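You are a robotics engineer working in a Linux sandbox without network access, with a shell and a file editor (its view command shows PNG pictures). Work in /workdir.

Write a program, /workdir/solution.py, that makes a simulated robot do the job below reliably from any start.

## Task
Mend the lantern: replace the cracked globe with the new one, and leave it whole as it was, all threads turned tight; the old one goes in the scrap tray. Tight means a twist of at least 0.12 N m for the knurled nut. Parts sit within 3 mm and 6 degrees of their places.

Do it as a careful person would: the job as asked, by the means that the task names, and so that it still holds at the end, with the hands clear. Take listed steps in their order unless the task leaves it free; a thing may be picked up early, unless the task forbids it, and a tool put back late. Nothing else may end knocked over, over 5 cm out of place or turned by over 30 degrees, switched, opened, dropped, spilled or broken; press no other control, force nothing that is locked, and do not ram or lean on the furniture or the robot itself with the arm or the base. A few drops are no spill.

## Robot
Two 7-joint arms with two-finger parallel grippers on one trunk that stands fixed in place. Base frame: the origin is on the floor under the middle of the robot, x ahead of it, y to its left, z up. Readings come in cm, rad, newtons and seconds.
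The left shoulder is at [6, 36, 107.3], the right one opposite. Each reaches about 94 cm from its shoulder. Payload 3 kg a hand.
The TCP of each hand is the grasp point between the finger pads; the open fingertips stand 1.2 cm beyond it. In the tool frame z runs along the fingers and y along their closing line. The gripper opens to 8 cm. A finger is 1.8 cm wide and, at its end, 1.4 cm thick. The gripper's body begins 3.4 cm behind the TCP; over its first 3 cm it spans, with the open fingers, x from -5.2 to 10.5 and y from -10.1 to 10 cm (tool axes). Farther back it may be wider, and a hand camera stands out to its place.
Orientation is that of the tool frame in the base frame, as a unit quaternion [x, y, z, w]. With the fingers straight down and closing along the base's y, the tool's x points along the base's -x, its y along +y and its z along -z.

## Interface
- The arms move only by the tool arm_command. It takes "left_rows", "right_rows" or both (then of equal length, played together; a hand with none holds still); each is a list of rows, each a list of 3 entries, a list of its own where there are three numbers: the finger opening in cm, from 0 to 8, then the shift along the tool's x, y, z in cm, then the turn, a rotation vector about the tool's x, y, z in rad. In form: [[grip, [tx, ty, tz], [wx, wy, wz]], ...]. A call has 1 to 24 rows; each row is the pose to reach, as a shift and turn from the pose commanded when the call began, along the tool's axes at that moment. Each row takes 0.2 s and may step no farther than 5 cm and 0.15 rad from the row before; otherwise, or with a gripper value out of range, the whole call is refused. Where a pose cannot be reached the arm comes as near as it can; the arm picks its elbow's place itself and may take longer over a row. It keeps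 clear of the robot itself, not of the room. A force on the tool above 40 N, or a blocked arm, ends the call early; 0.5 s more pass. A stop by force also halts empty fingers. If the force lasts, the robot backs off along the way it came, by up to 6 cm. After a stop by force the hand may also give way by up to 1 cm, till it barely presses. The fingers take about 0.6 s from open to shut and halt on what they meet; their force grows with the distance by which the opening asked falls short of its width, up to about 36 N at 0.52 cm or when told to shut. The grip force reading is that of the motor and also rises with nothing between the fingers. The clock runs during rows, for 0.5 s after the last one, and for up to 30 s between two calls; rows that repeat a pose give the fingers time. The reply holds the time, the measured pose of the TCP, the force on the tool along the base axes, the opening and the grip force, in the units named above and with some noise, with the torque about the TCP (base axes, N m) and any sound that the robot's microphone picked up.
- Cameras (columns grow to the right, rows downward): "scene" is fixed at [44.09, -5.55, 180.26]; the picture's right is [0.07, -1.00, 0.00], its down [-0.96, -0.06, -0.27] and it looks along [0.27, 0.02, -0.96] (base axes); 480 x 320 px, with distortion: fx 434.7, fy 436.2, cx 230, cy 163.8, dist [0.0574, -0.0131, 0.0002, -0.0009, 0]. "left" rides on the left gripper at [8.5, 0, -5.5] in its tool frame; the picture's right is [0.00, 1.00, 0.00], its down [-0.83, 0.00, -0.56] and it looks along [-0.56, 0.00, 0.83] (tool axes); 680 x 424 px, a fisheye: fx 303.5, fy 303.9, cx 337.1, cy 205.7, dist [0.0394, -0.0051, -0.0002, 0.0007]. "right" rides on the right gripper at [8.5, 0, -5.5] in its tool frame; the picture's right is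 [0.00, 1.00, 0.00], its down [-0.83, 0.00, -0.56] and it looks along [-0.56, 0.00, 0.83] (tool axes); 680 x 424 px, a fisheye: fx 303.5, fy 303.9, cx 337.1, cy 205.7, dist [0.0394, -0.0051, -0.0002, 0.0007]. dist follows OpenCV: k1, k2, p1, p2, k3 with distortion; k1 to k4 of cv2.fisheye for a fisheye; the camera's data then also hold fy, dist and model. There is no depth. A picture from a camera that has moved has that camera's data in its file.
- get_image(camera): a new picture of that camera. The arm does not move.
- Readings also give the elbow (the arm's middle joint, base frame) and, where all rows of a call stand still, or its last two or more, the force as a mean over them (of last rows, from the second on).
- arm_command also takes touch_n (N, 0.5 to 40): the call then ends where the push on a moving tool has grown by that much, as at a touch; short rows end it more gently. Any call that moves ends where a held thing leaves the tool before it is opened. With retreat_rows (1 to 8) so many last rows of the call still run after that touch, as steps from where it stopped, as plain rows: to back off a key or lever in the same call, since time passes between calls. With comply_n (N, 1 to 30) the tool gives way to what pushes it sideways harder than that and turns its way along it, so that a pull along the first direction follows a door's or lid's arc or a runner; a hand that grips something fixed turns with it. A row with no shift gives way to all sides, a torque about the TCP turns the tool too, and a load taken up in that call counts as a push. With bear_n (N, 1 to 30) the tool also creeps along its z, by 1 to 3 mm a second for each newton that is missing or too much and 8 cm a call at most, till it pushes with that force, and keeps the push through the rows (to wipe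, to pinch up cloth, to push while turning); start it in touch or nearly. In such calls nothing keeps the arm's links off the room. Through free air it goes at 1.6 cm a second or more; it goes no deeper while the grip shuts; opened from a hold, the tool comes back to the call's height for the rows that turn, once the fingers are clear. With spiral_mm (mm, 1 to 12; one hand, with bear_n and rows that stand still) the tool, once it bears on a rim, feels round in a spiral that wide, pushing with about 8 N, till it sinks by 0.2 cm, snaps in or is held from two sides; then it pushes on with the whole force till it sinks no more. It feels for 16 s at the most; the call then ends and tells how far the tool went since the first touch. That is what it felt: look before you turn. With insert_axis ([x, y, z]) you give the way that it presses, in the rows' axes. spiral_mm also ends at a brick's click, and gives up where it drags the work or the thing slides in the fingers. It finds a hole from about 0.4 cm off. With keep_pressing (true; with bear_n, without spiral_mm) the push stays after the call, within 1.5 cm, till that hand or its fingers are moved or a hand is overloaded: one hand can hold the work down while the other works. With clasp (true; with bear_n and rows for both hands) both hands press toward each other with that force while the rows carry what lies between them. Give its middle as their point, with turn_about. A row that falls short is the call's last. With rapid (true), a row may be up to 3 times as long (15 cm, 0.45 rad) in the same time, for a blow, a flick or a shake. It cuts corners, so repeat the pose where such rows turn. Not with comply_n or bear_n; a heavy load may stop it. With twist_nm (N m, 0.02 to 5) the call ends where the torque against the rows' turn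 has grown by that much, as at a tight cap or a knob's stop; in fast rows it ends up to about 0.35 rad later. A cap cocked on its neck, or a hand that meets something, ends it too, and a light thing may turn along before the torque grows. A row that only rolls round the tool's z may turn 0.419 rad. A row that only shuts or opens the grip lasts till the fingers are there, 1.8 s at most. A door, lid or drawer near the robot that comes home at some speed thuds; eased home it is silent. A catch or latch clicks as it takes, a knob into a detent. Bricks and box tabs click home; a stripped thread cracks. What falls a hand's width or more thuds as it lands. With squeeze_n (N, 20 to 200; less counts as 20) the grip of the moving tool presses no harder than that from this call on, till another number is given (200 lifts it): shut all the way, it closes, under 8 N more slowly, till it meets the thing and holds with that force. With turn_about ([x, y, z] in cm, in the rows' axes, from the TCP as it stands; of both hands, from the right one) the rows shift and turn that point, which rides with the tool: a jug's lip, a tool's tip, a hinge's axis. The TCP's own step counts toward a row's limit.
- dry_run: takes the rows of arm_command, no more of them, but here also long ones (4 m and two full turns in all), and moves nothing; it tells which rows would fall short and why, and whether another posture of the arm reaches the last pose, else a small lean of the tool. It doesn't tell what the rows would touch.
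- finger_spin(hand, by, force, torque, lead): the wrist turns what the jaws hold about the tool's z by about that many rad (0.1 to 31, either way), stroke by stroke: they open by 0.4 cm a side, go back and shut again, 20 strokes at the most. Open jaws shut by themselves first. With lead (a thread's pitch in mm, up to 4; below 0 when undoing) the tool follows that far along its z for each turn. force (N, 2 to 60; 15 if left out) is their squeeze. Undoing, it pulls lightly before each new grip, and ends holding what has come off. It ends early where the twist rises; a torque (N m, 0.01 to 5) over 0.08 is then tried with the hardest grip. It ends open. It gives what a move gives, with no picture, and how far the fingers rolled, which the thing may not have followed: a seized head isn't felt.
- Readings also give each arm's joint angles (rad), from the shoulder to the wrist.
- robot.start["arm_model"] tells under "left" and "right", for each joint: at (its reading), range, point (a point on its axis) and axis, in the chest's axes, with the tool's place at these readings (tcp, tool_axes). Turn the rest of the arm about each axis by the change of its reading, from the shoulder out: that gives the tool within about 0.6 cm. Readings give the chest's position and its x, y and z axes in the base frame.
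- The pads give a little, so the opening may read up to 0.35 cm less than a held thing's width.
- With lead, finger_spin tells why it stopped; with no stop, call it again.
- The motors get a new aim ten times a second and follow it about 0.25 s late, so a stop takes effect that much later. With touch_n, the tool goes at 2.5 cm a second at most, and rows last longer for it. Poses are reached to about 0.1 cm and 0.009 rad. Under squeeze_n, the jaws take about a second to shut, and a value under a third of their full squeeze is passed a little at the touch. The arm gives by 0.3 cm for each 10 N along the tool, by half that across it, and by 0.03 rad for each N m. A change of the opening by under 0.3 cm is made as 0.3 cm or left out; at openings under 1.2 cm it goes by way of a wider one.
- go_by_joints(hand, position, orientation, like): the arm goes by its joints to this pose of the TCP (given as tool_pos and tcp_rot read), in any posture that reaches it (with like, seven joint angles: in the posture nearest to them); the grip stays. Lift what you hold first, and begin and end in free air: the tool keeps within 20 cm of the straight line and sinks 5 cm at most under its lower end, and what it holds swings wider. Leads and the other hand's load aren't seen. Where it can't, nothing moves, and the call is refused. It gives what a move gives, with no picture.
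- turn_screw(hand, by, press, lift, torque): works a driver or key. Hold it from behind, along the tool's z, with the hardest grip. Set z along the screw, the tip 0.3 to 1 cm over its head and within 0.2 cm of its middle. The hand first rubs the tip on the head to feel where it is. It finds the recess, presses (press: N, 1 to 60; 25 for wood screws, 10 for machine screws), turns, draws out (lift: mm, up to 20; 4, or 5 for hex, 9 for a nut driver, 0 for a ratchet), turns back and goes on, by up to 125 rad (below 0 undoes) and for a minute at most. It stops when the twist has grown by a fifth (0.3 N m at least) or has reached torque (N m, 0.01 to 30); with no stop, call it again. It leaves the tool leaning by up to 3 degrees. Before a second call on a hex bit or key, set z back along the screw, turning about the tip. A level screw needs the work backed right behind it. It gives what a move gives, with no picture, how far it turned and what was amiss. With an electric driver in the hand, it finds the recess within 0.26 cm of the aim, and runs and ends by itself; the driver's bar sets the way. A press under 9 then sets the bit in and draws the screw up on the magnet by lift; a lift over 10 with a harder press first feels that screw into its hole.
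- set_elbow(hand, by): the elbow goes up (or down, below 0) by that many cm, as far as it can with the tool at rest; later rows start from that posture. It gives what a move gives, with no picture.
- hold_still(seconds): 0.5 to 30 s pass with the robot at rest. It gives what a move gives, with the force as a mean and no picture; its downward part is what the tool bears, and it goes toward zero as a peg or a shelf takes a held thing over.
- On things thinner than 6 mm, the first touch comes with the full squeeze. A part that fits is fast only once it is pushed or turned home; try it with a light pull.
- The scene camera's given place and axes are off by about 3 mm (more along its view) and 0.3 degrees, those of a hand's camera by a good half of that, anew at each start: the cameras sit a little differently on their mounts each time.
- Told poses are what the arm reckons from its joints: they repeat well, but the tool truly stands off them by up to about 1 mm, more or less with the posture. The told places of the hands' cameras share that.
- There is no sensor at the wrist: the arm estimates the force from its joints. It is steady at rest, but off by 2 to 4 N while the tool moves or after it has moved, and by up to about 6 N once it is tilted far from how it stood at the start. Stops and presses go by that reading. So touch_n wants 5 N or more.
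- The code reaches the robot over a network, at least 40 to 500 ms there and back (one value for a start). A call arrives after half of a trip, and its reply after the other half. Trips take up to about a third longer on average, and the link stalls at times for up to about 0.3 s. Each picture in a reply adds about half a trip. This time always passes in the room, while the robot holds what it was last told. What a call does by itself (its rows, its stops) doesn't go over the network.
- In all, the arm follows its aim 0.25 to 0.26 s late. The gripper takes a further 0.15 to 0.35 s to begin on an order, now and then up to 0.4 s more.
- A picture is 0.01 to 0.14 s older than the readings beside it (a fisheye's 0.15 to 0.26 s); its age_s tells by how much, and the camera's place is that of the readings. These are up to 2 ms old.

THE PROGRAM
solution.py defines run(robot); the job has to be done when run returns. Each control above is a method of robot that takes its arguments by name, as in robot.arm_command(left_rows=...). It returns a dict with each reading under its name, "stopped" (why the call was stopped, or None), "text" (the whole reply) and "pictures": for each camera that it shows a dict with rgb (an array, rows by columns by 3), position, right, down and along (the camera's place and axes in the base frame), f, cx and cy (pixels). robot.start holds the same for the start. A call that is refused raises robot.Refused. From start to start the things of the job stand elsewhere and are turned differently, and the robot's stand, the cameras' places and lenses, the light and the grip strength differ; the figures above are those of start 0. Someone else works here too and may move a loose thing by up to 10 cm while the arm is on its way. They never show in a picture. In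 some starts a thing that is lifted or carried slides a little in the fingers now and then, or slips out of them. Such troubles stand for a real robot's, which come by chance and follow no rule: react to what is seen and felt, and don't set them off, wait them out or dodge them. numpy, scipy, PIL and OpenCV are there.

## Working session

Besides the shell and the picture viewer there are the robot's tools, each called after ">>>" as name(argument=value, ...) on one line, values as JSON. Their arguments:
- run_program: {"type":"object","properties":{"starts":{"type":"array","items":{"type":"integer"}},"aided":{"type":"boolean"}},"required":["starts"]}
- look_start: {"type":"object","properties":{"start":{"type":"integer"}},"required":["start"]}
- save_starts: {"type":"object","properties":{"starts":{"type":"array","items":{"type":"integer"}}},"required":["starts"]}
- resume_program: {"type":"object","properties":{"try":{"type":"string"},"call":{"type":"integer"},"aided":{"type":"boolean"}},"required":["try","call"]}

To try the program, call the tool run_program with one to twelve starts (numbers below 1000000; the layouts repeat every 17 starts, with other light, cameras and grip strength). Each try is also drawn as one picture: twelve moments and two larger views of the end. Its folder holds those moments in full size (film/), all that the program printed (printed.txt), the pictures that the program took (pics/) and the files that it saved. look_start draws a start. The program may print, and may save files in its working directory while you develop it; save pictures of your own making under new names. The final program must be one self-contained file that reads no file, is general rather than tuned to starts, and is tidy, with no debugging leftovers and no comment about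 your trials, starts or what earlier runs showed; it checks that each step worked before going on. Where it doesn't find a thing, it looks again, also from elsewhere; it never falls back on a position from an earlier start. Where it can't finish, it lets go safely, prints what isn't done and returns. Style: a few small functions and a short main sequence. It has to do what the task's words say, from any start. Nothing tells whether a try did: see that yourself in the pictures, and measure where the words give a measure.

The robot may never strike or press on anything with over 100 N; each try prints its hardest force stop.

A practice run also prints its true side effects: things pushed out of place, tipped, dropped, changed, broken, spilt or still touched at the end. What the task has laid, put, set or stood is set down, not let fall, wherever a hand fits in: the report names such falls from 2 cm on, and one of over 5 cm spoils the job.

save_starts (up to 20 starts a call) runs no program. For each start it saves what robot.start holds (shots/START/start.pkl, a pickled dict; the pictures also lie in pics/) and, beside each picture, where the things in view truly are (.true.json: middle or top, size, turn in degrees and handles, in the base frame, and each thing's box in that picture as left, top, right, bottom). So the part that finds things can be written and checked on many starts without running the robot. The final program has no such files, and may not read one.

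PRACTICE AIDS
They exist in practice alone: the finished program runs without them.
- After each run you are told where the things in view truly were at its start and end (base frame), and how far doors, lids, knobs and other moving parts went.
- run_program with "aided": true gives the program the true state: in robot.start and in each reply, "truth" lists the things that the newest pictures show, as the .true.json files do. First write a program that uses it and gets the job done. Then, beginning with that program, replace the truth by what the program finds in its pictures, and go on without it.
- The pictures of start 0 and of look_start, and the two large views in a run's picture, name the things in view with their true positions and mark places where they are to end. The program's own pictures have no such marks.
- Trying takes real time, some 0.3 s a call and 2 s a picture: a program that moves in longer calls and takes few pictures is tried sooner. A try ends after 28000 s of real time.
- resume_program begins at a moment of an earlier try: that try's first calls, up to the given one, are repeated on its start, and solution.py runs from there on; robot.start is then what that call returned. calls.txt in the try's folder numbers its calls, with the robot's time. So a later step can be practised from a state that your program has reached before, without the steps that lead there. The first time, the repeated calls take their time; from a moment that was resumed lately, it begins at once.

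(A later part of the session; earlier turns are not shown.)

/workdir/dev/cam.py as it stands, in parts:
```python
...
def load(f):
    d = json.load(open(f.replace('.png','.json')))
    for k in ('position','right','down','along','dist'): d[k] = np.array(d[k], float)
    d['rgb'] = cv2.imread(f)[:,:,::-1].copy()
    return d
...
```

```bash
cd /workdir; ls runs/006_start0/pics | head -8; ls runs/006_start0; cat > dev/sk1.py <<'E'
"""Mend the lantern (skeleton)."""
from dataclasses import dataclass

import cv2
import numpy as np
from scipy.spatial.transform import Rotation as Rot

UP = np.array([0.0, 0.0, 1.0])
CLEAR = 29.0


class Mishap(Exception):
    """A step went wrong in a way that a fresh attempt may cure."""


@dataclass(eq=False)
class Part:
    name: str
    radius: float
    height: float
    grip_z: float = 0.0
    width: float = 0.0
    lean: float = 0.0
    seat: float = 0.0
    foot: np.ndarray = None


def tool_axes(heading, lean=0.0):
    angles = np.stack(np.broadcast_arrays(heading, 180.0 - lean), axis=-1)
    return Rot.from_euler("ZY", angles, degrees=True)


class Arm:
    def __init__(self, robot, side):
        self.robot, self.side, self.opening = robot, side, 8.0
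        self.note(robot.start)
        model, chest = robot.start["arm_model"][side], np.array(robot.start["chest axes"])
        self.home, self.limits = np.array(model["at"]), np.array(model["range"]).T
        self.points = np.array(model["point"] + [model["tcp"]]) @ chest + robot.start["chest position"]
        self.axes = np.array(model["axis"]) @ chest
        self.home_rot = Rot.from_matrix((np.array(model["tool_axes"]) @ chest).T)

    def note(self, reply):
        self.pos = np.array(reply[f"{self.side}_tool_pos"])
        self.rot = Rot.from_quat(reply[f"{self.side}_tcp_rot"])
        self.width = reply[f"{self.side}_width"]
        self.joints = np.array(reply[f"{self.side}_joint angles"])
        return reply["stopped"]

    def play(self, steps, **options):
        rows = [[self.opening, list(map(float, shift)), list(map(float, turn))] for shift, turn in steps]
        return self.note(self.robot.arm_command(**{f"{self.side}_rows": rows}, **options))

    def move(self, pos, rot=None, step=4.0, **options):
        rot = self.rot if rot is None else rot
        while True:
            shift, turn = self.rot.inv().apply(pos - self.pos), (self.rot.inv() * rot).as_rotvec()
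            count = int(max(np.linalg.norm(shift) / step, np.linalg.norm(turn) / 0.14)) + 1
            stopped = self.play([(shift * k / count, turn * k / count) for k in range(1, min(count, 24) + 1)], **options)
            if stopped or count <= 24:
                return stopped

    def settle(self, pos, rot):
        for _ in range(3):
            if np.linalg.norm(pos - self.pos) < 0.04 or self.move(pos, rot, 0.5):
                break

    def grip(self, opening):
        self.opening = opening
        self.play([(0 * UP, 0 * UP)])

    def forward(self, joints):
        turn, shift, points, axes = Rot.identity(len(joints)), np.zeros((len(joints), 3)), [], []
        for k in range(7):
            points.append(turn.apply(self.points[k]) + shift)
            axes.append(turn.apply(self.axes[k]))
            step = Rot.from_rotvec(axes[k] * (joints[:, [k]] - self.home[k]))
            turn, shift = step * turn, step.apply(shift - points[k]) + points[k]
        return turn.apply(self.points[7]) + shift, turn * self.home_rot, np.stack(points, 1), np.stack(axes, 1)

    def solve(self, pos, rot, joints=None):
        if joints is None:
            joints = np.tile([0.0, 0.5, 0.0, 1.5, 0.0, 0.6, 0.0], (len(pos), 1))
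            joints[:, 0] = -np.arctan2(*(pos - self.points[0]).T[1::-1])
        for _ in range(50):
            tcp, tool, points, axes = self.forward(joints)
            miss = np.hstack([(pos - tcp) / 30, (rot * tool.inv()).as_rotvec()])
            jacobian = np.concatenate([np.cross(axes, tcp[:, None] - points) / 30, axes], axis=2)
            step = (jacobian @ np.linalg.solve(jacobian.transpose(0, 2, 1) @ jacobian + 0.003 * np.eye(6), miss[..., None]))[..., 0]
            step /= np.maximum(1, np.abs(step).max(axis=1, keepdims=True) / 0.3)
            joints = np.clip(joints + step, self.limits[0] + 0.1, self.limits[1] - 0.1)
        return joints, 30 * np.linalg.norm(miss, axis=1) < 0.05, points


HAND = np.array([(0, s * y, z, r) for s in (1, -1) for y, z, r in
                 [(4.7, 0.2, 1.2), (6.3, -2.2, 1.8), (8, -5.6, 2.5), (4, -5.6, 2.5), (7, -9, 3), (2.5, -9, 3)]]
                + [(-4, 0, -6, 2.5), (8.9, 0, -6.3, 2.4), (5.5, 0, -8.5, 2), (0, 0, -13, 4.6), (0, 0, -17, 5), (0, 0, -21, 5.5)])


def clearance(pos, rot, points, posts):
    balls = [pos + rot.apply(ball) for ball in HAND[:, :3]] + [points[:, 4] + k * (points[:, 3] - points[:, 4]) for k in (0, 0.15, 0.3)]
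    balls, radii = np.stack(balls, 1)[:, :, None], np.r_[HAND[:, 3], 6, 6, 6.5][:, None]
    aside = np.linalg.norm(balls[..., :2] - posts[:, :2], axis=-1) - posts[:, 3]
    return (np.hypot(aside.clip(0), (balls[..., 2] - posts[:, 2]).clip(0)) - radii).min(axis=(1, 2))


class Job:
    def __init__(self, robot):
        self.robot, self.arm, self.left = robot, Arm(robot, "right"), Arm(robot, "left")
        self.body = Part("lantern", 6.0, 9.6)
        self.old = Part("cracked globe", 2.9, 7.5, 6.3, 5.7, 45.0, 8.9)
        self.new = Part("new globe", 2.9, 7.5, 6.3, 5.7, 45.0, 8.9)
        self.hood = Part("hood", 5.0, 4.0, 3.7, 3.75, 0.0, 15.6)
        self.nut = Part("nut", 1.25, 2.1, 1.65, 2.4, 0.0, 19.6)
        self.table, self.tray, self.held = 74.0, None, None

    def posts(self, part):
        posts = [(*p.foot[:2], p.foot[2] + p.height, p.radius) for p in (self.old, self.new, self.hood, self.nut)
                 if p is not part and p.foot is not None and p.foot[2] < self.table + 5]
        rim = [(x, y) for x in (-6.2, 6.2) for y in np.linspace(-8.2, 8.2, 12)] + [(x, y) for y in (-8.2, 8.2) for x in np.linspace(-6.2, 6.2, 9)]
        posts += [(*(self.tray + xy), self.table + 3.5, 0.4) for xy in rim]
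        return posts

    def plan(self, part, feet, fuss=0.0):
        feet = np.atleast_2d(feet)
        headings = np.arange(-50.0, 71.0, 10.0)
        foot, heading = np.repeat(feet, len(headings), axis=0), np.tile(headings, len(feet))
        rot = tool_axes(heading, part.lean)
        pos = foot + part.grip_z * UP - (0.3 if part.lean else 0) * rot.apply(UP)
        posts = self.posts(part)
        if foot[0, 2] < self.table + 5:
            posts += [(*self.body.foot[:2], self.table + z, r) for r, z in ((6, 9), (3.6, 16.5), (0.5, 20.5))]
            if self.hood.foot[2] > self.table + 5 and part is not self.hood:
                posts += [(*self.body.foot[:2], self.table + 19.6, 5)]
        cost = np.repeat(np.broadcast_to(fuss, len(feet)), len(headings)) + (heading / 45) ** 2 / 2
        joints = None
        high = pos + (self.table + CLEAR - pos[:, [2]]).clip(0) * UP
        for at in (pos, pos - self.standoff(part) * rot.apply(UP), high):
            joints, reached, points = self.arm.solve(at, rot, joints)
            room = clearance(at, rot, points, np.array(posts))
            cost += np.where(reached & (room > 0.3), 0, np.inf) + (4 - room).clip(0) ** 2 / 3
            cost += 4 * (0.1 - joints[:, 5]).clip(0) + 4 * (0.8 - joints[:, 3]).clip(0)
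        best = np.argmin(cost)
        if np.isinf(cost[best]):
            raise Mishap(f"there is no free way to the place of the {part.name}")
        print('plan', part.name, foot[best].round(2), heading[best], cost[best].round(2), joints[best].round(2))
        return foot[best], rot[best], joints[best]

    def standoff(self, part):
        return 14.0 if part.lean else 8.0

    def go(self, pos, rot=None, step=4.0, **options):
        stopped = self.arm.move(pos, rot, step, **options)
        if self.held and abs(self.arm.width - self.held.width) > 0.6:
            raise Mishap(f"the {self.held.name} slipped out of the fingers")
        if stopped:
            raise Mishap(stopped)

    def travel(self, pos, rot, posture=None):
        arm, height = self.arm, max(pos[2], self.table + CLEAR)
        if arm.pos[2] < self.table + CLEAR - 1:
            self.go(np.r_[arm.pos[:2], self.table + CLEAR])
        high = np.r_[pos[:2], height]
        self.go(high, rot)
        posture = arm.solve(high[None], rot, None if posture is None else posture[None])[0][0]
        if np.linalg.norm(arm.pos - high) > 1 or np.abs(arm.joints - posture).max() > 0.5:
            print('by joints', arm.pos, high, arm.joints, posture.round(2))
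            arm.note(self.robot.go_by_joints(hand=arm.side, position=high.tolist(), orientation=rot.as_quat().tolist(), like=posture.tolist()))
        if pos[2] < height - 0.5:
            self.go(pos, rot)

    def grip_pos(self, part, foot, rot):
        return foot + part.grip_z * UP - (0.3 if part.lean else 0) * rot.apply(UP)

    def take(self, part):
        arm = self.arm
        _, rot, posture = self.plan(part, part.foot)
        along = rot.apply(UP)
        arm.opening = min(8.0, part.width + 3)
        self.travel(self.grip_pos(part, part.foot, rot) - self.standoff(part) * along, rot, posture)
        for back, leeway in ((6.0 if part.lean else 3.0, 2.0), (0.0, 1.0), (0.0, 0.4)):
            was = part.foot
            self.spot(part, f'take{back}')
            if np.linalg.norm(part.foot - was) > leeway:
                raise Mishap(f"the {part.name} is not where it was")
            self.go(self.grip_pos(part, part.foot, rot) - back * along, rot, 0.5, touch_n=7)
        arm.settle(self.grip_pos(part, part.foot, rot), rot)
        arm.grip(0.0)
        if abs(arm.width - part.width) > 0.3:
            raise Mishap(f"the fingers missed the {part.name}")
        self.held = part
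        self.in_hand(part, 'shut')

    def lift(self):
        self.go(self.arm.pos + 1.5 * UP, step=0.5)
        self.in_hand(self.held, 'lift1')
        self.go(np.r_[self.arm.pos[:2], self.table + CLEAR], step=2.0)
        self.in_hand(self.held, 'lift')

    def release(self):
        arm, part = self.arm, self.held
        self.held = None
        arm.grip(min(8.0, part.width + 3))
        self.spot(part, 'released')
        arm.move(arm.pos - self.standoff(part) * arm.rot.apply(UP), step=2.0)

    def put(self, part, feet, fuss=0.0):
        foot, rot, posture = self.plan(part, feet, fuss)
        pos = self.grip_pos(part, foot, rot)
        self.travel(np.r_[pos[:2], self.table + CLEAR], rot, posture)
        self.in_hand(part, 'over')
        self.look('left', 'over')
        self.go(pos + 3 * UP, rot)
        pos = foot - rot.apply(self.in_hand(part, 'low'))
        stopped = self.arm.move(pos - 1.0 * UP, rot, 0.3, touch_n=5)
        print('put', part.name, bool(stopped), (self.arm.pos - pos).round(2))
        part.foot = foot
        self.release()
        self.spot(part, 'put')

    def fit(self, part, gap):
        arm = self.arm
        _, rot, posture = self.plan(part, self.body.foot + part.seat * UP)
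        pos = self.grip_pos(part, self.body.foot + part.seat * UP, rot)
        if part is self.hood:
            self.travel(np.r_[pos[:2], self.table + CLEAR] + rot.apply([0, -9, 0]), rot, posture)
            self.spot(self.body, 'beside')
        self.travel(np.r_[pos[:2], self.table + CLEAR], rot, posture)
        for height in gap:
            self.spot(self.body, 'fit')
            pos = self.body.foot + part.seat * UP - rot.apply(self.in_hand(part, 'fit'))
            self.go(pos + height * UP, rot, 0.5, touch_n=6)
            arm.settle(pos + height * UP, rot)
        self.spot(self.body, 'fit')
        pos = self.body.foot + part.seat * UP - rot.apply(self.in_hand(part, 'fit'))
        arm.settle(pos + height * UP, rot)
        stopped = arm.move(pos - 1.0 * UP, rot, 0.25, touch_n=5)
        print('fit', part.name, bool(stopped), (arm.pos - pos).round(2))
        self.in_hand(part, 'touch')
        part.foot = self.body.foot + part.seat * UP
        return arm.pos[2] - pos[2]

    def pressed_roll(self, angle):
        count = int(abs(angle) / 0.065) + 1
        return self.arm.play([(0 * UP, 0 * UP)] * 6 + [(0 * UP, UP * angle * k / count) for k in range(1, count + 1)], bear_n=10)

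    def spin(self, by, **options):
        reply = self.robot.finger_spin(hand="right", by=by, lead=float(np.sign(by)), **options)
        print('spin', reply.get('fingers rolled'), reply['stopped'], reply['right_width'], reply['right_tool_pos'], reply['right_joint angles'])
        return self.arm.note(reply)

    def recover(self):
        arm = self.arm
        self.held = None
        arm.grip(8.0)
        arm.move(arm.pos - 6 * arm.rot.apply(UP), step=2.0)

    def attempt(self, step, part, *args):
        for k in range(4):
            try:
                return step(part, *args)
            except Mishap as mishap:
                print('MISHAP', mishap)
                self.recover()
                self.overview(part)
        raise Mishap('gave up')

    def overview(self, part):
        for xy, heading in (((0, 8), 10), ((-4, -12), -10)):
            self.travel(np.r_[self.body.foot[:2] + xy + (-10, 0), self.table + 34], tool_axes(heading, 15))
            self.spot(part, 'overview')

    def park(self, part, offset):
        if part is self.nut and part.foot[2] > self.table + 10:
            self.take(part)
            self.pressed_roll(-0.8)
            for _ in range(5):
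                if 'come off' in (self.spin(-31) or ''):
                    break
            self.arm.opening = 0.0
        else:
            self.take(part)
        self.lift()
        self.put(part, self.body.foot + offset)

    def scrap(self, part):
        self.take(part)
        self.lift()
        grid = np.array([(x, y) for x in (-2, 0, 2) for y in (-4, -2, 0, 2)])
        self.put(part, np.c_[self.tray + grid, np.full(len(grid), self.table + 0.4)], np.linalg.norm(grid, axis=1) / 2)

    def install(self, part, gap):
        self.take(part)
        self.lift()
        self.fit(part, gap)
        if part is self.nut:
            for _ in range(5):
                if self.spin(31, torque=0.09):
                    break
            self.arm.opening = 4.0
            self.spot(part, 'spun')
            self.arm.move(self.arm.pos + 8 * UP)
            self.held = None
            self.take(part)
            self.pressed_roll(1.1)
            self.in_hand(part, 'rolled')
            self.spin(0.2, torque=0.14)
        self.release()
        self.spot(part, 'fitted')


def run(robot):
    job = Job(robot)
    job.left.move(np.array([42, 38, 113.0]), tool_axes(-25, 20))
    job.look('left', 'survey'); job.look('scene', 'survey')
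    L = job.body.foot
    job.overview(job.new)
    for heading, z in ((-50, 31), (40, 26), (130, 31), (70, 36), (0, 26)):
        if heading == -50: job.travel(L + z * UP, tool_axes(heading))
        else: job.go(L + z * UP, tool_axes(heading))
        job.spot(job.hood, 'calib')
    job.attempt(job.park, job.nut, np.array([-9, -19, 0]))
    job.attempt(job.park, job.hood, np.array([4, -21, 0]))
    job.attempt(job.scrap, job.old)
    job.attempt(job.install, job.new, (12.5, 6.5, 2.0))
    job.attempt(job.install, job.hood, (5.8, 1.6))
    job.attempt(job.install, job.nut, (3.0, 1.6))
    job.travel(job.body.foot + [-12, -12, 34], tool_axes(20, 20))
    job.look('right', 'end'); job.look('left', 'end')
E
cat > dev/aid1.py <<'E'

import json
NAMES = {'lantern': 'gas lantern', 'cracked globe': 'cracked globe', 'new globe': 'new globe', 'hood': 'lantern hood', 'nut': 'knurled nut'}
class Proxy:
    def __init__(s, robot):
        s.r, s.start, s.Refused, s.n, s.T, s.job, s.last = robot, robot.start, robot.Refused, 0, {}, None, None
        s.eat(robot.start)
    def eat(s, r):
        for t in r.get('truth') or []:
            if 'centre' in t: s.T[t['name']] = t
        s.t = r.get('time', getattr(s, 't', 0))
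    def __getattr__(s, name):
        def call(**kw):
            r = getattr(s.r, name)(**kw); s.n += 1; s.eat(r)
            if r.get('stopped') and 'as was asked' not in r['stopped']: print(s.n, 'STOP', r['stopped'][:200])
            snd = [l for l in r['text'].split('\n') if 'sound' in l.lower() or 'heard' in l.lower()]
            if snd: print(s.n, snd)
            j = s.job
            if j and j.held and name != 'get_image' and 'right_tool_pos' in r:
                t = s.T[NAMES[j.held.name]]; R = Rot.from_quat(r['right_tcp_rot'])
                h = R.inv().apply(np.array(t['centre']) - r['right_tool_pos'])
                if s.last is None or s.last[0] is not j.held or np.linalg.norm(h - s.last[1]) > 0.17 or abs(t['tilt'] - s.last[2]) > 1:
                    print(s.n, f"[{s.t:.0f}] held", j.held.name, h.round(2), 'tilt', t['tilt'], 'w', r['right_width'], 'at', r['right_tool_pos'])
                    s.last = (j.held, h, t['tilt'])
            elif j and not j.held: s.last = None
            return r
        return call
def _foot(job, part):
    t = job.robot.T[NAMES[part.name]]
    if part.name == 'lantern': return np.r_[t['centre'][:2], 74.0]
    return np.array(t['centre']) - part.height / 2 * UP
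def _look(job, cam, tag):
    job.robot.get_image(camera=cam)
    a = job.arm
    with open('log.jsonl', 'a') as f:
        f.write(json.dumps(dict(n=job.robot.n, cam=cam, tag=tag, held=job.held and job.held.name, pos=a.pos.tolist(), rot=a.rot.as_quat().tolist(), width=a.width, T=job.robot.T)) + '\n')
    if 'scrap tray' in job.robot.T: job.tray = np.array(job.robot.T['scrap tray']['centre'][:2])
def _spot(job, part, tag=''):
    _look(job, 'right', part.name + ':' + tag)
    for p in (job.body, job.old, job.new, job.hood, job.nut):
        if NAMES[p.name] in job.robot.T:
            f = _foot(job, p)
            if p is not job.held and p.foot is not None and np.linalg.norm(f - p.foot) > 0.6: print(job.robot.n, 'MOVED', p.name, p.foot, '->', f, job.robot.T[NAMES[p.name]]['tilt'], 'hand', job.arm.pos)
            p.foot = f
def _in_hand(job, part, tag=''):
    _look(job, 'right', part.name + ':held:' + tag)
    return job.arm.rot.inv().apply(_foot(job, part) - job.arm.pos)
Job.look, Job.spot, Job.in_hand = _look, _spot, _in_hand
_init = Job.__init__
def _new_init(job, robot):
    _init(job, robot); robot.job = job
    T = robot.T
    job.body.foot = np.r_[T['lantern hood']['centre'][:2], 74.0]; job.tray = job.body.foot[:2] + [0, 36]
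    for p in (job.old, job.new, job.hood, job.nut): p.foot = _foot(job, p)
Job.__init__ = _new_init
_run = run
def run(robot):
    P = Proxy(robot)
    try: _run(P)
    except Mishap as m: print('GAVE UP', m)
    print('END', P.n, P.t, {n: (t['centre'], t.get('yaw'), t.get('tilt')) for n, t in P.T.items()})
E
cat dev/sk1.py dev/aid1.py > solution.py; python3 -c "import solution"
```

```text
092_left.json
092_left.png
095_left.json
095_left.png
098_left.json
098_left.png
101_left.json
101_left.png
calls.txt
film
film.png
pics
printed.txt
solution.py
```

>>> run_program(starts=[12], aided=true)

```text
start 12: the program ran to its end; ended at 352 s after 129 calls; force stops 0; side effects: none; picture: runs/010_start12/film.png
truly, at the start (base frame, cm): new globe middle [88.7, -13.3, 77.7], turned -105.0 degrees; lantern hood middle [78.0, -24.0, 91.6], turned -90.0 degrees; knurled nut middle [78.0, -24.0, 94.7], turned -90.0 degrees; cracked globe middle [78.0, -24.0, 86.6], turned -90.0 degrees; scrap tray top [78.0, 12.0, 74.4], turned -90.0 degrees; gas lantern valve knob middle [73.4, -24.0, 81.2], turned to 0.0 degrees (shut 0.0, open 180.0)
truly, at the end (base frame, cm): new globe middle [88.7, -13.3, 77.7], turned -105.0 degrees; lantern hood middle [82.3, -45.0, 76.0], turned -85.0 degrees; knurled nut middle [69.0, -43.0, 75.0], turned -104.0 degrees; cracked globe middle [78.0, 12.0, 78.1], turned -57.0 degrees; scrap tray top [78.0, 12.0, 74.4], turned -90.0 degrees; gas lantern valve knob middle [73.6, -24.2, 81.2], turned to 0.0 degrees (shut 0.0, open 180.0); gas lantern middle [78.2, -24.0, 84.2], turned -88.0 degrees
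truly, parts that move: gas lantern valve knob turns from 0 (shut) to 180 (open) degrees: 0 at the start, 0 to 0 on the way, 0 at the end
 0.19]
31 [43] held nut [-0.05 -0.    0.43] tilt 0 w 2.4 at [78.16, -24.13, 95.13]
spin -15.533 None 3.81 [78.16, -24.1, 95.36] [-0.284, 0.791, 0.637, 1.347, -0.478, 1.152, -3.362]
spin -15.708 None 3.81 [78.21, -24.06, 95.59] [-0.262, 0.789, 0.611, 1.33, -0.461, 1.171, -3.379]
34 STOP it has come off its thread and is still held
34 [231] held nut [ 0.05 -0.07  0.31] tilt 1 w 2.42 at [78.1, -24.09, 96.21]
spin -9.425 it has come off its thread and is still held 2.42 [78.1, -24.09, 96.21] [-0.26, 0.771, 0.606, 1.34, -0.456, 1.168, -3.381]
plan nut [ 69. -43.  74.] 0.0 0.0 [-0.04  0.29 -0.08  1.79  0.03  1.06 -0.13]
by joints [ 76.25 -28.25 103.04] [ 69. -43. 103.] [-0.698  1.415  1.778  1.328 -1.473  1.812 -3.644] [-0.04  0.29 -0.08  1.79  0.03  1.06 -0.13]
40 [242] held nut [-0.    0.03  0.67] tilt 1 w 2.38 at [69.0, -42.93, 103.07]
put nut True [-0.04 -0.01  0.06]
plan hood [ 78.1 -24.1  89.6] 0.0 0.0 [ 0.12  0.63  0.07  1.27 -0.04  1.25  0.18]
64 [270] held hood [-0.03  0.07  1.68] tilt 0 w 3.74 at [78.07, -24.07, 94.78]
plan hood [ 82.2 -45.   74. ] 0.0 0.0 [-0.08  0.82 -0.07  0.95  0.05  1.38 -0.14]
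put hood True [ 0.05  0.02 -0.14]
plan cracked globe [ 78.2  -24.    82.85] -30.0 0.22 [ 0.96  0.56 -0.85  1.85 -0.42  0.35  1.18]
by joints [ 69.36 -19.01 103.07] [ 69.44307417 -18.94418651 103.        ] [ 0.672  0.227 -0.363  2.049 -1.044  0.569  1.679] [ 1.35  0.42 -1.1   2.09 -0.61  0.39  1.43]
90 [304] held cracked globe [1.83 0.09 2.03] tilt 0 w 5.68 at [78.04, -23.91, 90.93]
plan cracked globe [78.  12.  74.4] 0.0 0.97 [ 0.86  0.86 -0.35  1.16 -0.41  0.56  0.99]
put cracked globe True [ 0.06 -0.03 -0.11]
MISHAP there is no free way to the place of the new globe
by joints [ 68.12 -16.03 108.02] [ 68.2 -16.  108. ] [ 0.737  0.199 -0.443  1.888  0.068  0.815  0.098] [ 0.1   0.19  0.23  1.89 -0.11  0.82  0.21]
MISHAP there is no free way to the place of the new globe
MISHAP there is no free way to the place of the new globe
MISHAP there is no free way to the place of the new globe
GAVE UP gave up
END 129 351.4 {'new globe': ([88.7, -13.3, 77.7], -105.0, 0), 'lantern hood': ([82.3, -45.0, 76.0], -85.0, 0), 'knurled nut': ([69.0, -43.0, 75.0], -104.0, 0), 'cracked globe': ([78.0, 12.0, 78.1], -57.0, 0), 'gas lantern valve knob': ([73.6, -24.2, 81.2], None, None), 'gas lantern': ([78.2, -24.0, 84.2], -88.0, 0), 'scrap tray': ([78.0, 12.0, 75.7], -90.0, 0), 'gas lantern leaflet': ([106.5, -19.2, 87.3], -87.0, 0), 'oil can': ([120.0, -62.0, 83.3], -75.0, 0)}
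```

```bash
cd /workdir; cat > /tmp/v/p.py <<'E'
import sys,pickle,json; sys.path.insert(0,'dev')
from sk1 import *
np.set_printoptions(precision=1,suppress=True,linewidth=200)
class R: pass
H=np.arange(-50.,91,10)
print(' '*22,H)
for s in range(17):
    r=R(); r.start=pickle.load(open(f'shots/{s}/start.pkl','rb'))
    T={}
    for c in ('right','left','scene'):
        for t in json.load(open(f'shots/{s}/pics/000_{c}.true.json'))['things']: T[t['name']]=t
    j=Job(r); j.body.foot=np.r_[T['lantern hood']['centre'][:2],74]; j.tray=j.body.foot[:2]+[0,36]
    G=np.r_[T['new globe']['centre'][:2],74]
    posts=np.array(j.posts(j.new)+[(*j.body.foot[:2], 74 + z, r) for r, z in ((6, 9), (3.6, 16.5), (0.5, 20.5))])
    rot=tool_axes(H,45.); pos=j.grip_pos(j.new,G,rot)
    q=None;out=[]
    for at in (pos,pos-14*rot.apply(UP),pos+22.7*UP):
        q,ok,pts=j.arm.solve(at,rot,q)
        out.append(np.where(ok,clearance(at,rot,pts,posts),np.nan))
    print('%2d'%s,'%-19s'%(G-j.body.foot)[:2],np.min(out,0).clip(-9,9))
    if s in(12,8): print(np.array(out))
E
python3 /tmp/v/p.py
```

```text
                       [-50. -40. -30. -20. -10.   0.  10.  20.  30.  40.  50.  60.  70.  80.  90.]
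 0 [-4.9 14.5]         [ 4.8  5.6  5.5  4.9  3.8  2.8  1.4  nan  nan -1.  -1.  -0.9 -0.6 -2.1 -2.4]
 1 [ 1.3 15.4]         [ 1.4  2.8  3.5  2.5  1.1 -0.1 -0.8 -1.  -0.9 -0.7 -1.3 -1.6 -2.6 -4.2 -4.3]
 2 [-0.8 16.1]         [ 1.1  2.9  4.7  3.9  2.7  1.3  0.2 -0.5 -0.7 -0.5 -0.  -2.1 -1.2 -2.5 -4.3]
 3 [-1.  11.3]         [ 2.3  1.6  0.8 -0.1 -1.2 -1.8 -1.8 -2.5 -2.9 -3.  -3.  -3.  -3.3 -4.6 -4.6]
 4 [-5.9 20. ]         [ nan  nan  2.9  2.9  2.8  2.7  2.8  3.2  3.7  3.5  3.6  2.7  1.7  0.5 -0. ]
 5 [-11.   16.4]       [5.1 5.3 5.4 5.8 6.5 7.2 7.4 nan nan nan 2.8 2.5 2.6 1.9 0.8]
 6 [-8.5 16.5]         [ nan  4.8  4.7  4.8  5.1  5.8  5.4  4.   2.7  1.9  1.4  1.4  1.9  0.3 -0.5]
 7 [ 4.8 14. ]         [ nan  2.5  1.4  0.1 -0.8 -1.  -1.  -1.3 -1.3 -1.6 -2.4 -3.  -4.6 -3.5 -2.5]
 8 [11.3 13.7]         [ 3.   2.4  1.4  0.8  0.6  1.   0.6 -1.4 -0.7 -1.9 -3.1 -3.5 -3.9 -6.  -3.7]
[[ 3.   2.4  1.4  0.8  0.6  1.   1.2  0.7 -0.5 -1.9 -3.1 -3.5 -3.9 -6.  -3.7]
 [ 8.8  8.7  8.9  6.6  4.3  2.2  0.6 -1.4 -0.7 -1.3 -2.4 -1.5 -0.6 -1.4  0.3]
 [13.8 13.3 13.1 12.7 12.6 12.4 10.8  9.3  8.1  7.2  6.9  7.2  8.   9.2 10.7]]
 9 [ 5. 16.]           [ 0.9  2.1  3.2  1.8  0.7  0.  -0.2  0.   0.3 -2.  -0.9 -2.2 -3.9 -3.2 -2.6]
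10 [ 0.4 20.3]         [-1.2 -0.5  0.9  2.6  2.6  2.6  2.6  2.8  3.   2.9  1.6  0.4  0.2 -2.4 -2.4]
11 [-3.6 13.7]         [ 4.5  4.9  4.2  3.4  2.3  1.3  0.1 -0.8 -1.  -1.  -1.8 -2.  -1.4 -2.2 -2.9]
12 [10.7 10.7]         [ nan -0.3 -0.9 -1.  -1.  -1.1 -1.2 -1.4 -2.7 -4.3 -4.3 -3.3 -3.2  nan  nan]
[[ nan -0.3 -0.9 -1.  -1.  -1.1 -0.5 -1.4 -2.7 -4.3 -4.3 -3.3 -3.2  nan  nan]
 [ nan  8.3  6.1  3.9  1.7 -0.1 -1.2 -1.4 -2.4 -0.4 -0.4 -2.4 -1.4  nan  nan]
 [ nan 11.4 11.3 11.4 11.4  9.9  8.4  7.   6.   5.5  5.5  6.   7.   nan  nan]]
13 [ 2.7 14. ]         [ 2.7  2.9  1.8  0.7 -0.5 -1.  -1.  -1.3 -1.9 -1.7 -1.3 -2.6 -3.4 -4.6 -3. ]
14 [ 1.  12.2]         [ 2.4  1.7  0.7 -0.4 -1.2 -1.8 -2.1 -2.5 -3.  -3.  -3.  -2.7 -4.2 -4.6 -4.6]
15 [ 4.2 20. ]         [-1.2 -1.1 -0.1  1.4  2.8  2.8  2.8  3.   2.8  1.6  0.4  0.4 -2.4 -2.4 -1.7]
16 [ 0.9 14.2]         [ 2.5  3.6  2.5  1.6  0.3 -0.7 -1.  -1.  -1.6 -2.  -1.5 -1.8 -2.9 -3.9 -4.4]
```

```bash
cd /workdir; python3 - <<'E'
s=open('dev/sk1.py').read()
s=s.replace("""posts += [(*self.body.foot[:2], self.table + z, r) for r, z in ((6, 9), (3.6, 16.5), (0.5, 20.5))]
""","""posts += [(*(self.body.foot + (x, 0, z)), r) for x, z, r in LANTERN]
""")
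s=s.replace("def clearance(","LANTERN = [(0, 4.2, 5.4), (0, 5.3, 4.3), (0, 9.6, 3.6), (0, 14.5, 2.0), (0, 20.5, 0.4), (-4.6, 8.5, 1.5)]\n\n\ndef clearance(")
s=s.replace("room > 0.3","room > 0.6")
s=s.replace("""        self.go(high, rot)
        posture = arm.solve(high[None], rot, None if posture is None else posture[None])[0][0]
""","""        posture = arm.solve(high[None], rot, None if posture is None else posture[None])[0][0]
        if abs(arm.joints[6] - posture[6]) < 2.8:
            self.go(high, rot)
""")
open('dev/sk1.py','w').write(s)
s=open('/tmp/v/p.py').read()
s=s.replace("[(*j.body.foot[:2], 74 + z, r) for r, z in ((6, 9), (3.6, 16.5), (0.5, 20.5))]","[(*(j.body.foot + (x, 0, z)), r) for x, z, r in LANTERN]")
open('/tmp/v/p.py','w').write(s)
E
python3 /tmp/v/p.py; cat dev/sk1.py dev/aid1.py > solution.py
```

```text
                       [-50. -40. -30. -20. -10.   0.  10.  20.  30.  40.  50.  60.  70.  80.  90.]
 0 [-4.9 14.5]         [ 4.8  5.6  5.5  5.5  5.2  4.2  3.   nan  nan  0.4  0.4  0.7 -0.3 -2.  -1.9]
 1 [ 1.3 15.4]         [ 1.4  2.8  4.5  4.5  3.2  1.9  1.   0.5  0.6  0.9 -1.2 -1.5 -2.1 -4.2 -4.2]
 2 [-0.8 16.1]         [ 1.1  2.9  4.7  4.8  4.8  3.5  2.3  1.4  1.1  1.4  0.8 -2.  -1.  -2.1 -4.2]
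 3 [-1.  11.3]         [ 3.5  2.8  2.2  1.8  1.1  0.2 -1.2 -1.6 -2.1 -2.7 -3.  -2.2 -2.4 -2.8 -4. ]
 4 [-5.9 20. ]         [nan nan 2.9 2.9 2.8 2.7 2.8 3.2 3.7 4.3 5.  4.2 2.3 0.6 1. ]
 5 [-11.   16.4]       [5.1 5.3 5.4 5.8 6.5 7.2 7.7 nan nan nan 4.9 4.7 4.4 2.8 0.9]
 6 [-8.5 16.5]         [ nan  4.8  4.7  4.8  5.1  5.8  6.4  5.4  4.6  4.1  3.6  3.6  2.9  0.4 -0.5]
 7 [ 4.8 14. ]         [ nan  4.1  3.5  2.1  0.9  0.1 -0.1  0.3  0.3 -1.5 -1.6 -2.9 -4.6 -3.4 -2.2]
 8 [11.3 13.7]         [ 3.   4.4  3.6  2.9  2.7  2.6  0.7 -1.3 -0.7 -1.8 -3.  -2.  -3.8 -6.  -3.6]
[[ 3.   4.4  3.6  2.9  2.7  2.6  2.7  2.2  0.6 -1.8 -3.  -2.  -3.8 -6.  -3.6]
 [ 8.8  8.7  9.2  8.7  6.3  3.4  0.7 -1.3 -0.7 -0.6 -1.3 -0.6 -0.6 -1.3  0.4]
 [13.9 13.4 13.2 12.8 12.7 12.6 10.9  9.4  8.2  7.3  7.   7.3  8.1  9.3 10.8]]
 9 [ 5. 16.]           [ 0.9  2.1  3.6  4.   2.8  2.   1.7  1.9  0.9 -1.9 -0.8 -1.9 -3.8 -3.1 -2.5]
10 [ 0.4 20.3]         [-1.2 -0.5  0.9  2.6  2.6  2.6  2.6  2.8  3.   3.4  2.2  0.5  0.3 -1.2 -2.3]
11 [-3.6 13.7]         [ 4.5  5.9  5.2  4.5  4.   2.9  1.9  0.8 -0.2 -0.7 -0.5 -0.4 -0.5 -1.4 -2.4]
12 [10.7 10.7]         [ nan  1.6  0.6  0.2  0.3  0.5 -1.1 -1.3 -2.3 -4.2 -4.2 -2.3 -3.1  nan  nan]
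[[ nan  1.6  0.6  0.2  0.3  0.5  1.  -0.8 -1.9 -4.2 -4.2 -1.9 -3.1  nan  nan]
 [ nan  9.2  8.2  6.1  4.1  1.4 -1.1 -1.3 -2.3 -0.3 -0.3 -2.3 -1.3  nan  nan]
 [ nan 11.5 11.3 11.4 11.5 10.   8.5  7.1  6.1  5.5  5.5  6.1  7.1  nan  nan]]
13 [ 2.7 14. ]         [ 2.7  4.1  3.9  2.8  1.4  0.2 -0.5 -0.6 -0.3 -0.1 -1.2 -2.  -3.3 -4.5 -2.9]
14 [ 1.  12.2]         [ 3.5  2.9  2.4  2.   0.8 -0.6 -1.5 -1.6 -1.9 -2.3 -1.6 -1.9 -2.4 -4.3 -4.4]
15 [ 4.2 20. ]         [-1.2 -1.1 -0.1  1.4  2.8  2.8  2.8  3.   3.2  2.1  0.5  0.5 -1.4 -2.3 -0.1]
16 [ 0.9 14.2]         [ 2.5  4.   4.1  3.7  2.4  1.  -0.1 -0.6 -0.6 -0.4 -0.2 -1.1 -2.5 -3.8 -4.3]
```

>>> run_program(starts=[12,3,5], aided=true)

```text
start 12: the program ran to its end; ended at 679 s after 270 calls; force stops 0; side effects: none; picture: runs/011_start12/film.png
truly, at the start (base frame, cm): new globe middle [88.7, -13.3, 77.7], turned -105.0 degrees; lantern hood middle [78.0, -24.0, 91.6], turned -90.0 degrees; knurled nut middle [78.0, -24.0, 94.7], turned -90.0 degrees; cracked globe middle [78.0, -24.0, 86.6], turned -90.0 degrees; scrap tray top [78.0, 12.0, 74.4], turned -90.0 degrees; gas lantern valve knob middle [73.4, -24.0, 81.2], turned to 0.0 degrees (shut 0.0, open 180.0)
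truly, at the end (base frame, cm): new globe middle [78.1, -23.8, 86.6], turned -96.0 degrees; lantern hood middle [78.2, -23.8, 91.6], turned -89.0 degrees; knurled nut middle [78.2, -23.8, 94.7], turned 74.0 degrees; cracked globe middle [78.0, 12.1, 78.1], turned -53.0 degrees; scrap tray top [78.0, 12.0, 74.4], turned -90.0 degrees; gas lantern valve knob middle [73.6, -23.6, 81.2], turned to 0.0 degrees (shut 0.0, open 180.0); gas lantern middle [78.2, -23.8, 84.2], turned -92.0 degrees
truly, parts that move: gas lantern valve knob turns from 0 (shut) to 180 (open) degrees: 0 at the start, 0 to 0 on the way, 0 at the end
obe [1.85 0.06 2.13] tilt 0 w 5.71 at [77.79, -23.94, 90.81]
plan cracked globe [78.  12.  74.4] 0.0 0.97 [ 0.86  0.86 -0.35  1.16 -0.41  0.56  0.99]
put cracked globe True [-0.07  0.11  0.04]
plan new globe [ 88.7  -13.3   73.95] -40.0 2.57 [ 0.66  1.04 -0.58  0.88 -0.25  0.94  1.24]
142 [358] held new globe [1.71 0.04 2.02] tilt 0 w 5.76 at [88.51, -13.18, 81.94]
plan new globe [ 78.  -24.   82.9] -30.0 0.22 [ 0.97  0.55 -0.86  1.86 -0.42  0.35  1.19]
fit new globe True [ 0.05 -0.03  0.03]
plan hood [ 82. -45.  74.] 0.0 0.0 [-0.08  0.8  -0.07  0.97  0.05  1.37 -0.14]
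187 [409] held hood [-0.04  0.04  1.68] tilt 0 w 3.74 at [81.96, -45.04, 79.18]
plan hood [ 78.  -24.   89.6] 0.0 0.0 [ 0.12  0.62  0.07  1.27 -0.04  1.25  0.19]
fit hood True [ 0.02  0.01 -0.  ]
plan nut [ 69.   -43.    73.95] 0.0 0.0 [-0.04  0.29 -0.08  1.79  0.03  1.06 -0.13]
226 [452] held nut [-0.08  0.09  0.47] tilt 0 w 2.38 at [68.92, -43.09, 77.07]
228 [455] held nut [-0.07  0.1   0.81] tilt 0 w 2.38 at [68.93, -43.0, 103.01]
plan nut [ 78.  -24.   93.6] 0.0 0.0 [ 0.11  0.62  0.07  1.27 -0.04  1.25  0.19]
fit nut True [-0.03 -0.01  0.67]
246 [532] held nut [ 0.13 -0.02  0.77] tilt 0 w 3.81 at [77.98, -24.03, 95.87]
spin 14.504 None 3.81 [77.98, -24.03, 95.87] [0.443, 0.717, -0.384, 1.354, 0.271, 1.126, 1.96]
spin 15.533 None 3.81 [78.04, -24.02, 95.62] [0.368, 0.702, -0.281, 1.361, 0.208, 1.107, 1.808]
248 STOP the twist at the wrist rose to the torque asked for
spin 7.243 the twist at the wrist rose to the torque asked for 3.81 [78.11, -24.01, 95.46] [0.0, 0.703, 0.227, 1.353, -0.168, 1.112, -1.007]
250 [642] held nut [-0.1  -0.01  8.74] tilt 0 w 4.1 at [78.11, -24.04, 103.44]
plan nut [ 78.1  -24.    93.65] 0.0 0.0 [ 0.11  0.63  0.07  1.26 -0.04  1.25  0.19]
261 [659] held nut [0.24 0.09 0.16] tilt 0 w 2.4 at [78.13, -24.05, 94.86]
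263 STOP the twist at the wrist rose to the torque asked for
spin 0.0 the twist at the wrist rose to the torque asked for 3.81 [78.21, -23.99, 94.87] [0.272, 0.698, -0.147, 1.367, 0.11, 1.08, 1.211]
END 270 678.2 {'new globe': ([78.1, -23.8, 86.6], -96.0, 0), 'lantern hood': ([78.2, -23.8, 91.6], -89.0, 0), 'knurled nut': ([78.2, -23.8, 94.7], 74.0, 0), 'cracked globe': ([78.0, 12.1, 78.1], -53.0, 0), 'gas lantern valve knob': ([73.6, -23.6, 81.2], None, None), 'gas lantern': ([78.2, -23.8, 84.2], -92.0, 0), 'scrap tray': ([78.0, 12.0, 75.7], -90.0, 0), 'gas lantern leaflet': ([106.5, -19.2, 87.3], -87.0, 0), 'oil can': ([120.0, -62.0, 83.3], -75.0, 0)}

start 3: the program ran to its end; ended at 725 s after 242 calls; force stops 0; side effects: none; picture: runs/011_start3/film.png
truly, at the start (base frame, cm): new globe middle [72.0, -7.7, 77.7], turned -69.0 degrees; lantern hood middle [73.0, -19.0, 91.6], turned -90.0 degrees; knurled nut middle [73.0, -19.0, 94.7], turned -90.0 degrees; cracked globe middle [73.0, -19.0, 86.6], turned -90.0 degrees; scrap tray top [73.0, 17.0, 74.4], turned -90.0 degrees; gas lantern valve knob middle [68.4, -19.0, 81.2], turned to 0.0 degrees (shut 0.0, open 180.0)
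truly, at the end (base frame, cm): new globe middle [73.0, -19.0, 86.6], turned -51.0 degrees; lantern hood middle [73.1, -18.9, 91.6], turned -86.0 degrees; knurled nut middle [73.1, -19.0, 94.7], turned 75.0 degrees; cracked globe middle [73.0, 17.1, 78.1], turned -59.0 degrees; scrap tray top [73.0, 17.0, 74.4], turned -90.0 degrees; gas lantern valve knob middle [68.5, -18.9, 81.2], turned to 0.0 degrees (shut 0.0, open 180.0); gas lantern middle [73.1, -19.0, 84.2], turned -91.0 degrees
truly, parts that move: gas lantern valve knob turns from 0 (shut) to 180 (open) degrees: 0 at the start, 0 to 0 on the way, 0 at the end
83, 90.84]
plan cracked globe [73.  17.  74.4] 0.0 0.97 [ 0.84  0.81 -0.17  1.18 -0.66  0.66  1.19]
put cracked globe True [0.03 0.04 0.06]
plan new globe [72.   -7.7  73.95] -50.0 0.72 [ 1.05  0.6  -0.61  1.57 -0.54  0.99  1.7 ]
117 [363] held new globe [1.76 0.   1.93] tilt 0 w 5.76 at [71.82, -7.51, 81.91]
plan new globe [ 73.  -19.   82.9] -30.0 0.22 [ 1.15  0.46 -0.93  1.97 -0.59  0.41  1.39]
fit new globe True [0.05 0.05 0.05]
plan hood [ 77. -40.  74.] 0.0 0.0 [-0.03  0.55 -0.03  1.39  0.02  1.2  -0.07]
157 [421] held hood [ 0.01 -0.05  1.65] tilt 0 w 3.72 at [77.0, -39.94, 79.15]
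plan hood [ 73.  -19.   89.6] 0.0 0.0 [ 0.14  0.48  0.14  1.51 -0.07  1.16  0.29]
by joints [ 73.01 -28.   103.07] [ 73. -28. 103.] [ 0.555  0.475 -0.532  1.588  0.262  1.15  -0.035] [ 0.03  0.42  0.11  1.59 -0.05  1.13  0.15]
fit hood True [0.   0.02 0.07]
plan nut [ 64.   -38.    73.95] 0.0 0.0 [-0.01  0.14 -0.02  2.01  0.    1.   -0.04]
197 [478] held nut [ 0.14 -0.05  0.56] tilt 0 w 2.4 at [64.04, -38.05, 77.16]
plan nut [ 73.  -19.   93.6] 0.0 0.0 [ 0.14  0.48  0.14  1.51 -0.07  1.16  0.29]
fit nut True [-0.03  0.01  0.59]
spin 15.184 None 3.84 [73.0, -18.99, 95.62] [0.133, 0.555, 0.145, 1.587, -0.105, 1.012, -0.222]
spin 17.802 None 3.84 [73.01, -19.01, 95.26] [0.428, 0.571, -0.213, 1.576, 0.115, 1.023, 1.759]
221 STOP the twist at the wrist rose to the torque asked for
221 [680] held nut [-0.04  0.    0.47] tilt 0 w 3.84 at [72.99, -19.03, 95.17]
spin 4.084 the twist at the wrist rose to the torque asked for 3.84 [72.99, -19.03, 95.17] [0.054, 0.574, 0.241, 1.576, -0.176, 1.026, -0.873]
223 [683] held nut [-0.31  0.01  8.44] tilt 0 w 4.12 at [72.97, -19.1, 103.15]
plan nut [ 73.   -19.    93.65] 0.0 0.0 [ 0.14  0.48  0.14  1.51 -0.07  1.16  0.29]
233 [703] held nut [0.11 0.   0.19] tilt 0 w 2.4 at [73.05, -19.1, 94.89]
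235 STOP the twist at the wrist rose to the torque asked for
spin 0.0 the twist at the wrist rose to the torque asked for 3.8 [73.1, -19.12, 94.9] [0.332, 0.562, -0.105, 1.592, 0.07, 0.993, 1.286]
END 242 723.7 {'new globe': ([73.0, -19.0, 86.6], -51.0, 0), 'lantern hood': ([73.1, -18.9, 91.6], -86.0, 0), 'knurled nut': ([73.1, -19.0, 94.7], 75.0, 0), 'cracked globe': ([73.0, 17.1, 78.1], -59.0, 0), 'gas lantern valve knob': ([68.5, -18.9, 81.2], None, None), 'gas lantern': ([73.1, -19.0, 84.2], -91.0, 0), 'scrap tray': ([73.0, 17.0, 75.7], -90.0, 0), 'gas lantern leaflet': ([106.7, -2.9, 87.3], -77.0, 0), 'oil can': ([115.0, -57.0, 83.3], -75.0, 0)}

start 5: the program ran to its end; ended at 613 s after 245 calls; force stops 0; side effects: none; picture: runs/011_start5/film.png
truly, at the start (base frame, cm): new globe middle [62.0, -2.6, 77.7], turned -100.0 degrees; lantern hood middle [73.0, -19.0, 91.6], turned -90.0 degrees; knurled nut middle [73.0, -19.0, 94.7], turned -90.0 degrees; cracked globe middle [73.0, -19.0, 86.6], turned -90.0 degrees; scrap tray top [73.0, 17.0, 74.4], turned -90.0 degrees; gas lantern valve knob middle [68.4, -19.0, 81.2], turned to 0.0 degrees (shut 0.0, open 180.0)
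truly, at the end (base frame, cm): new globe middle [73.1, -18.8, 86.6], turned -112.0 degrees; lantern hood middle [73.0, -18.8, 91.6], turned -92.0 degrees; knurled nut middle [73.0, -18.8, 94.7], turned 77.0 degrees; cracked globe middle [73.0, 17.0, 78.1], turned -60.0 degrees; scrap tray top [73.0, 17.0, 74.4], turned -90.0 degrees; gas lantern valve knob middle [68.4, -18.6, 81.2], turned to 0.0 degrees (shut 0.0, open 180.0); gas lantern middle [73.0, -18.8, 84.2], turned -93.0 degrees
truly, parts that move: gas lantern valve knob turns from 0 (shut) to 180 (open) degrees: 0 at the start, 0 to 0 on the way, 0 at the end
plan cracked globe [73.  17.  74.4] 0.0 0.97 [ 0.83  0.81 -0.17  1.18 -0.66  0.66  1.19]
put cracked globe True [-0.    0.05 -0.03]
plan new globe [62.   -2.6  73.95] -20.0 0.1 [ 1.54  0.36 -0.97  2.06 -0.74  0.54  1.59]
117 [309] held new globe [ 1.8  -0.01  2.02] tilt 0 w 5.68 at [61.85, -2.54, 82.0]
plan new globe [ 73.  -19.   82.9] -30.0 0.22 [ 1.15  0.46 -0.93  1.97 -0.59  0.41  1.39]
fit new globe True [0.01 0.04 0.03]
plan hood [ 77. -40.  74.] 0.0 0.0 [-0.03  0.55 -0.03  1.39  0.02  1.2  -0.07]
by joints [ 76.97 -39.95 103.19] [ 77. -40. 103.] [ 0.361  0.611 -0.564  1.391  0.335  1.229 -0.232] [-0.03  0.55 -0.03  1.39  0.02  1.2  -0.07]
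161 [354] held hood [-0.04  0.03  1.72] tilt 0 w 3.74 at [76.96, -40.03, 79.22]
plan hood [ 73.  -19.   89.6] 0.0 0.0 [ 0.14  0.48  0.14  1.51 -0.07  1.16  0.29]
fit hood True [ 0.06  0.   -0.05]
plan nut [ 64.1  -38.    73.95] 0.0 0.0 [-0.01  0.14 -0.02  2.    0.    1.   -0.04]
199 [389] held nut [-0.03 -0.01  0.57] tilt 0 w 2.4 at [64.07, -37.99, 77.17]
plan nut [ 73.  -19.   93.6] 0.0 0.0 [ 0.14  0.48  0.14  1.51 -0.07  1.16  0.29]
fit nut True [0.03 0.02 0.72]
220 [470] held nut [ 0.09 -0.04  0.83] tilt 0 w 3.81 at [73.04, -19.08, 95.83]
spin 17.279 None 3.81 [73.04, -19.08, 95.83] [0.421, 0.559, -0.209, 1.58, 0.122, 1.023, 1.758]
spin 12.584 None 3.83 [73.03, -19.0, 95.71] [0.422, 0.557, -0.209, 1.587, 0.129, 1.011, 1.759]
222 STOP the twist at the wrist rose to the torque asked for
spin 7.226 the twist at the wrist rose to the torque asked for 3.83 [73.0, -19.04, 95.55] [0.047, 0.565, 0.248, 1.581, -0.168, 1.021, -0.911]
224 [578] held nut [-0.19  0.05  8.84] tilt 0 w 4.11 at [72.99, -19.08, 103.54]
plan nut [ 73.   -19.    93.65] 0.0 0.0 [ 0.14  0.48  0.14  1.51 -0.07  1.16  0.29]
236 [595] held nut [0.12 0.03 0.33] tilt 0 w 2.4 at [73.03, -18.92, 95.03]
238 STOP the twist at the wrist rose to the torque asked for
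spin 0.0 the twist at the wrist rose to the torque asked for 3.83 [73.04, -18.95, 95.02] [0.342, 0.559, -0.108, 1.593, 0.058, 0.991, 1.297]
END 245 612.7 {'new globe': ([73.1, -18.8, 86.6], -112.0, 0), 'lantern hood': ([73.0, -18.8, 91.6], -92.0, 0), 'knurled nut': ([73.0, -18.8, 94.7], 77.0, 0), 'cracked globe': ([73.0, 17.0, 78.1], -60.0, 0), 'gas lantern valve knob': ([68.4, -18.6, 81.2], None, None), 'gas lantern': ([73.0, -18.8, 84.2], -93.0, 0), 'scrap tray': ([73.0, 17.0, 75.7], -90.0, 0), 'gas lantern leaflet': ([103.5, -11.2, 87.3], -107.0, 0), 'oil can': ([115.0, -57.0, 83.3], -75.0, 0)}
```

```bash
cd /workdir; grep -hE "MOVED|MISHAP|sound|heard" runs/011*/printed.txt | head; ls runs/011_start5; cat >> dev/aid1.py <<'E'
import builtins
def print(*a):
    with open('out.txt', 'a') as f: builtins.print(*a, file=f)
E
cat dev/sk1.py dev/aid1.py > solution.py
```

```text
MISHAP the cracked globe slipped out of the fingers
calls.txt
film
film.png
log.jsonl
pics
printed.txt
solution.py
```

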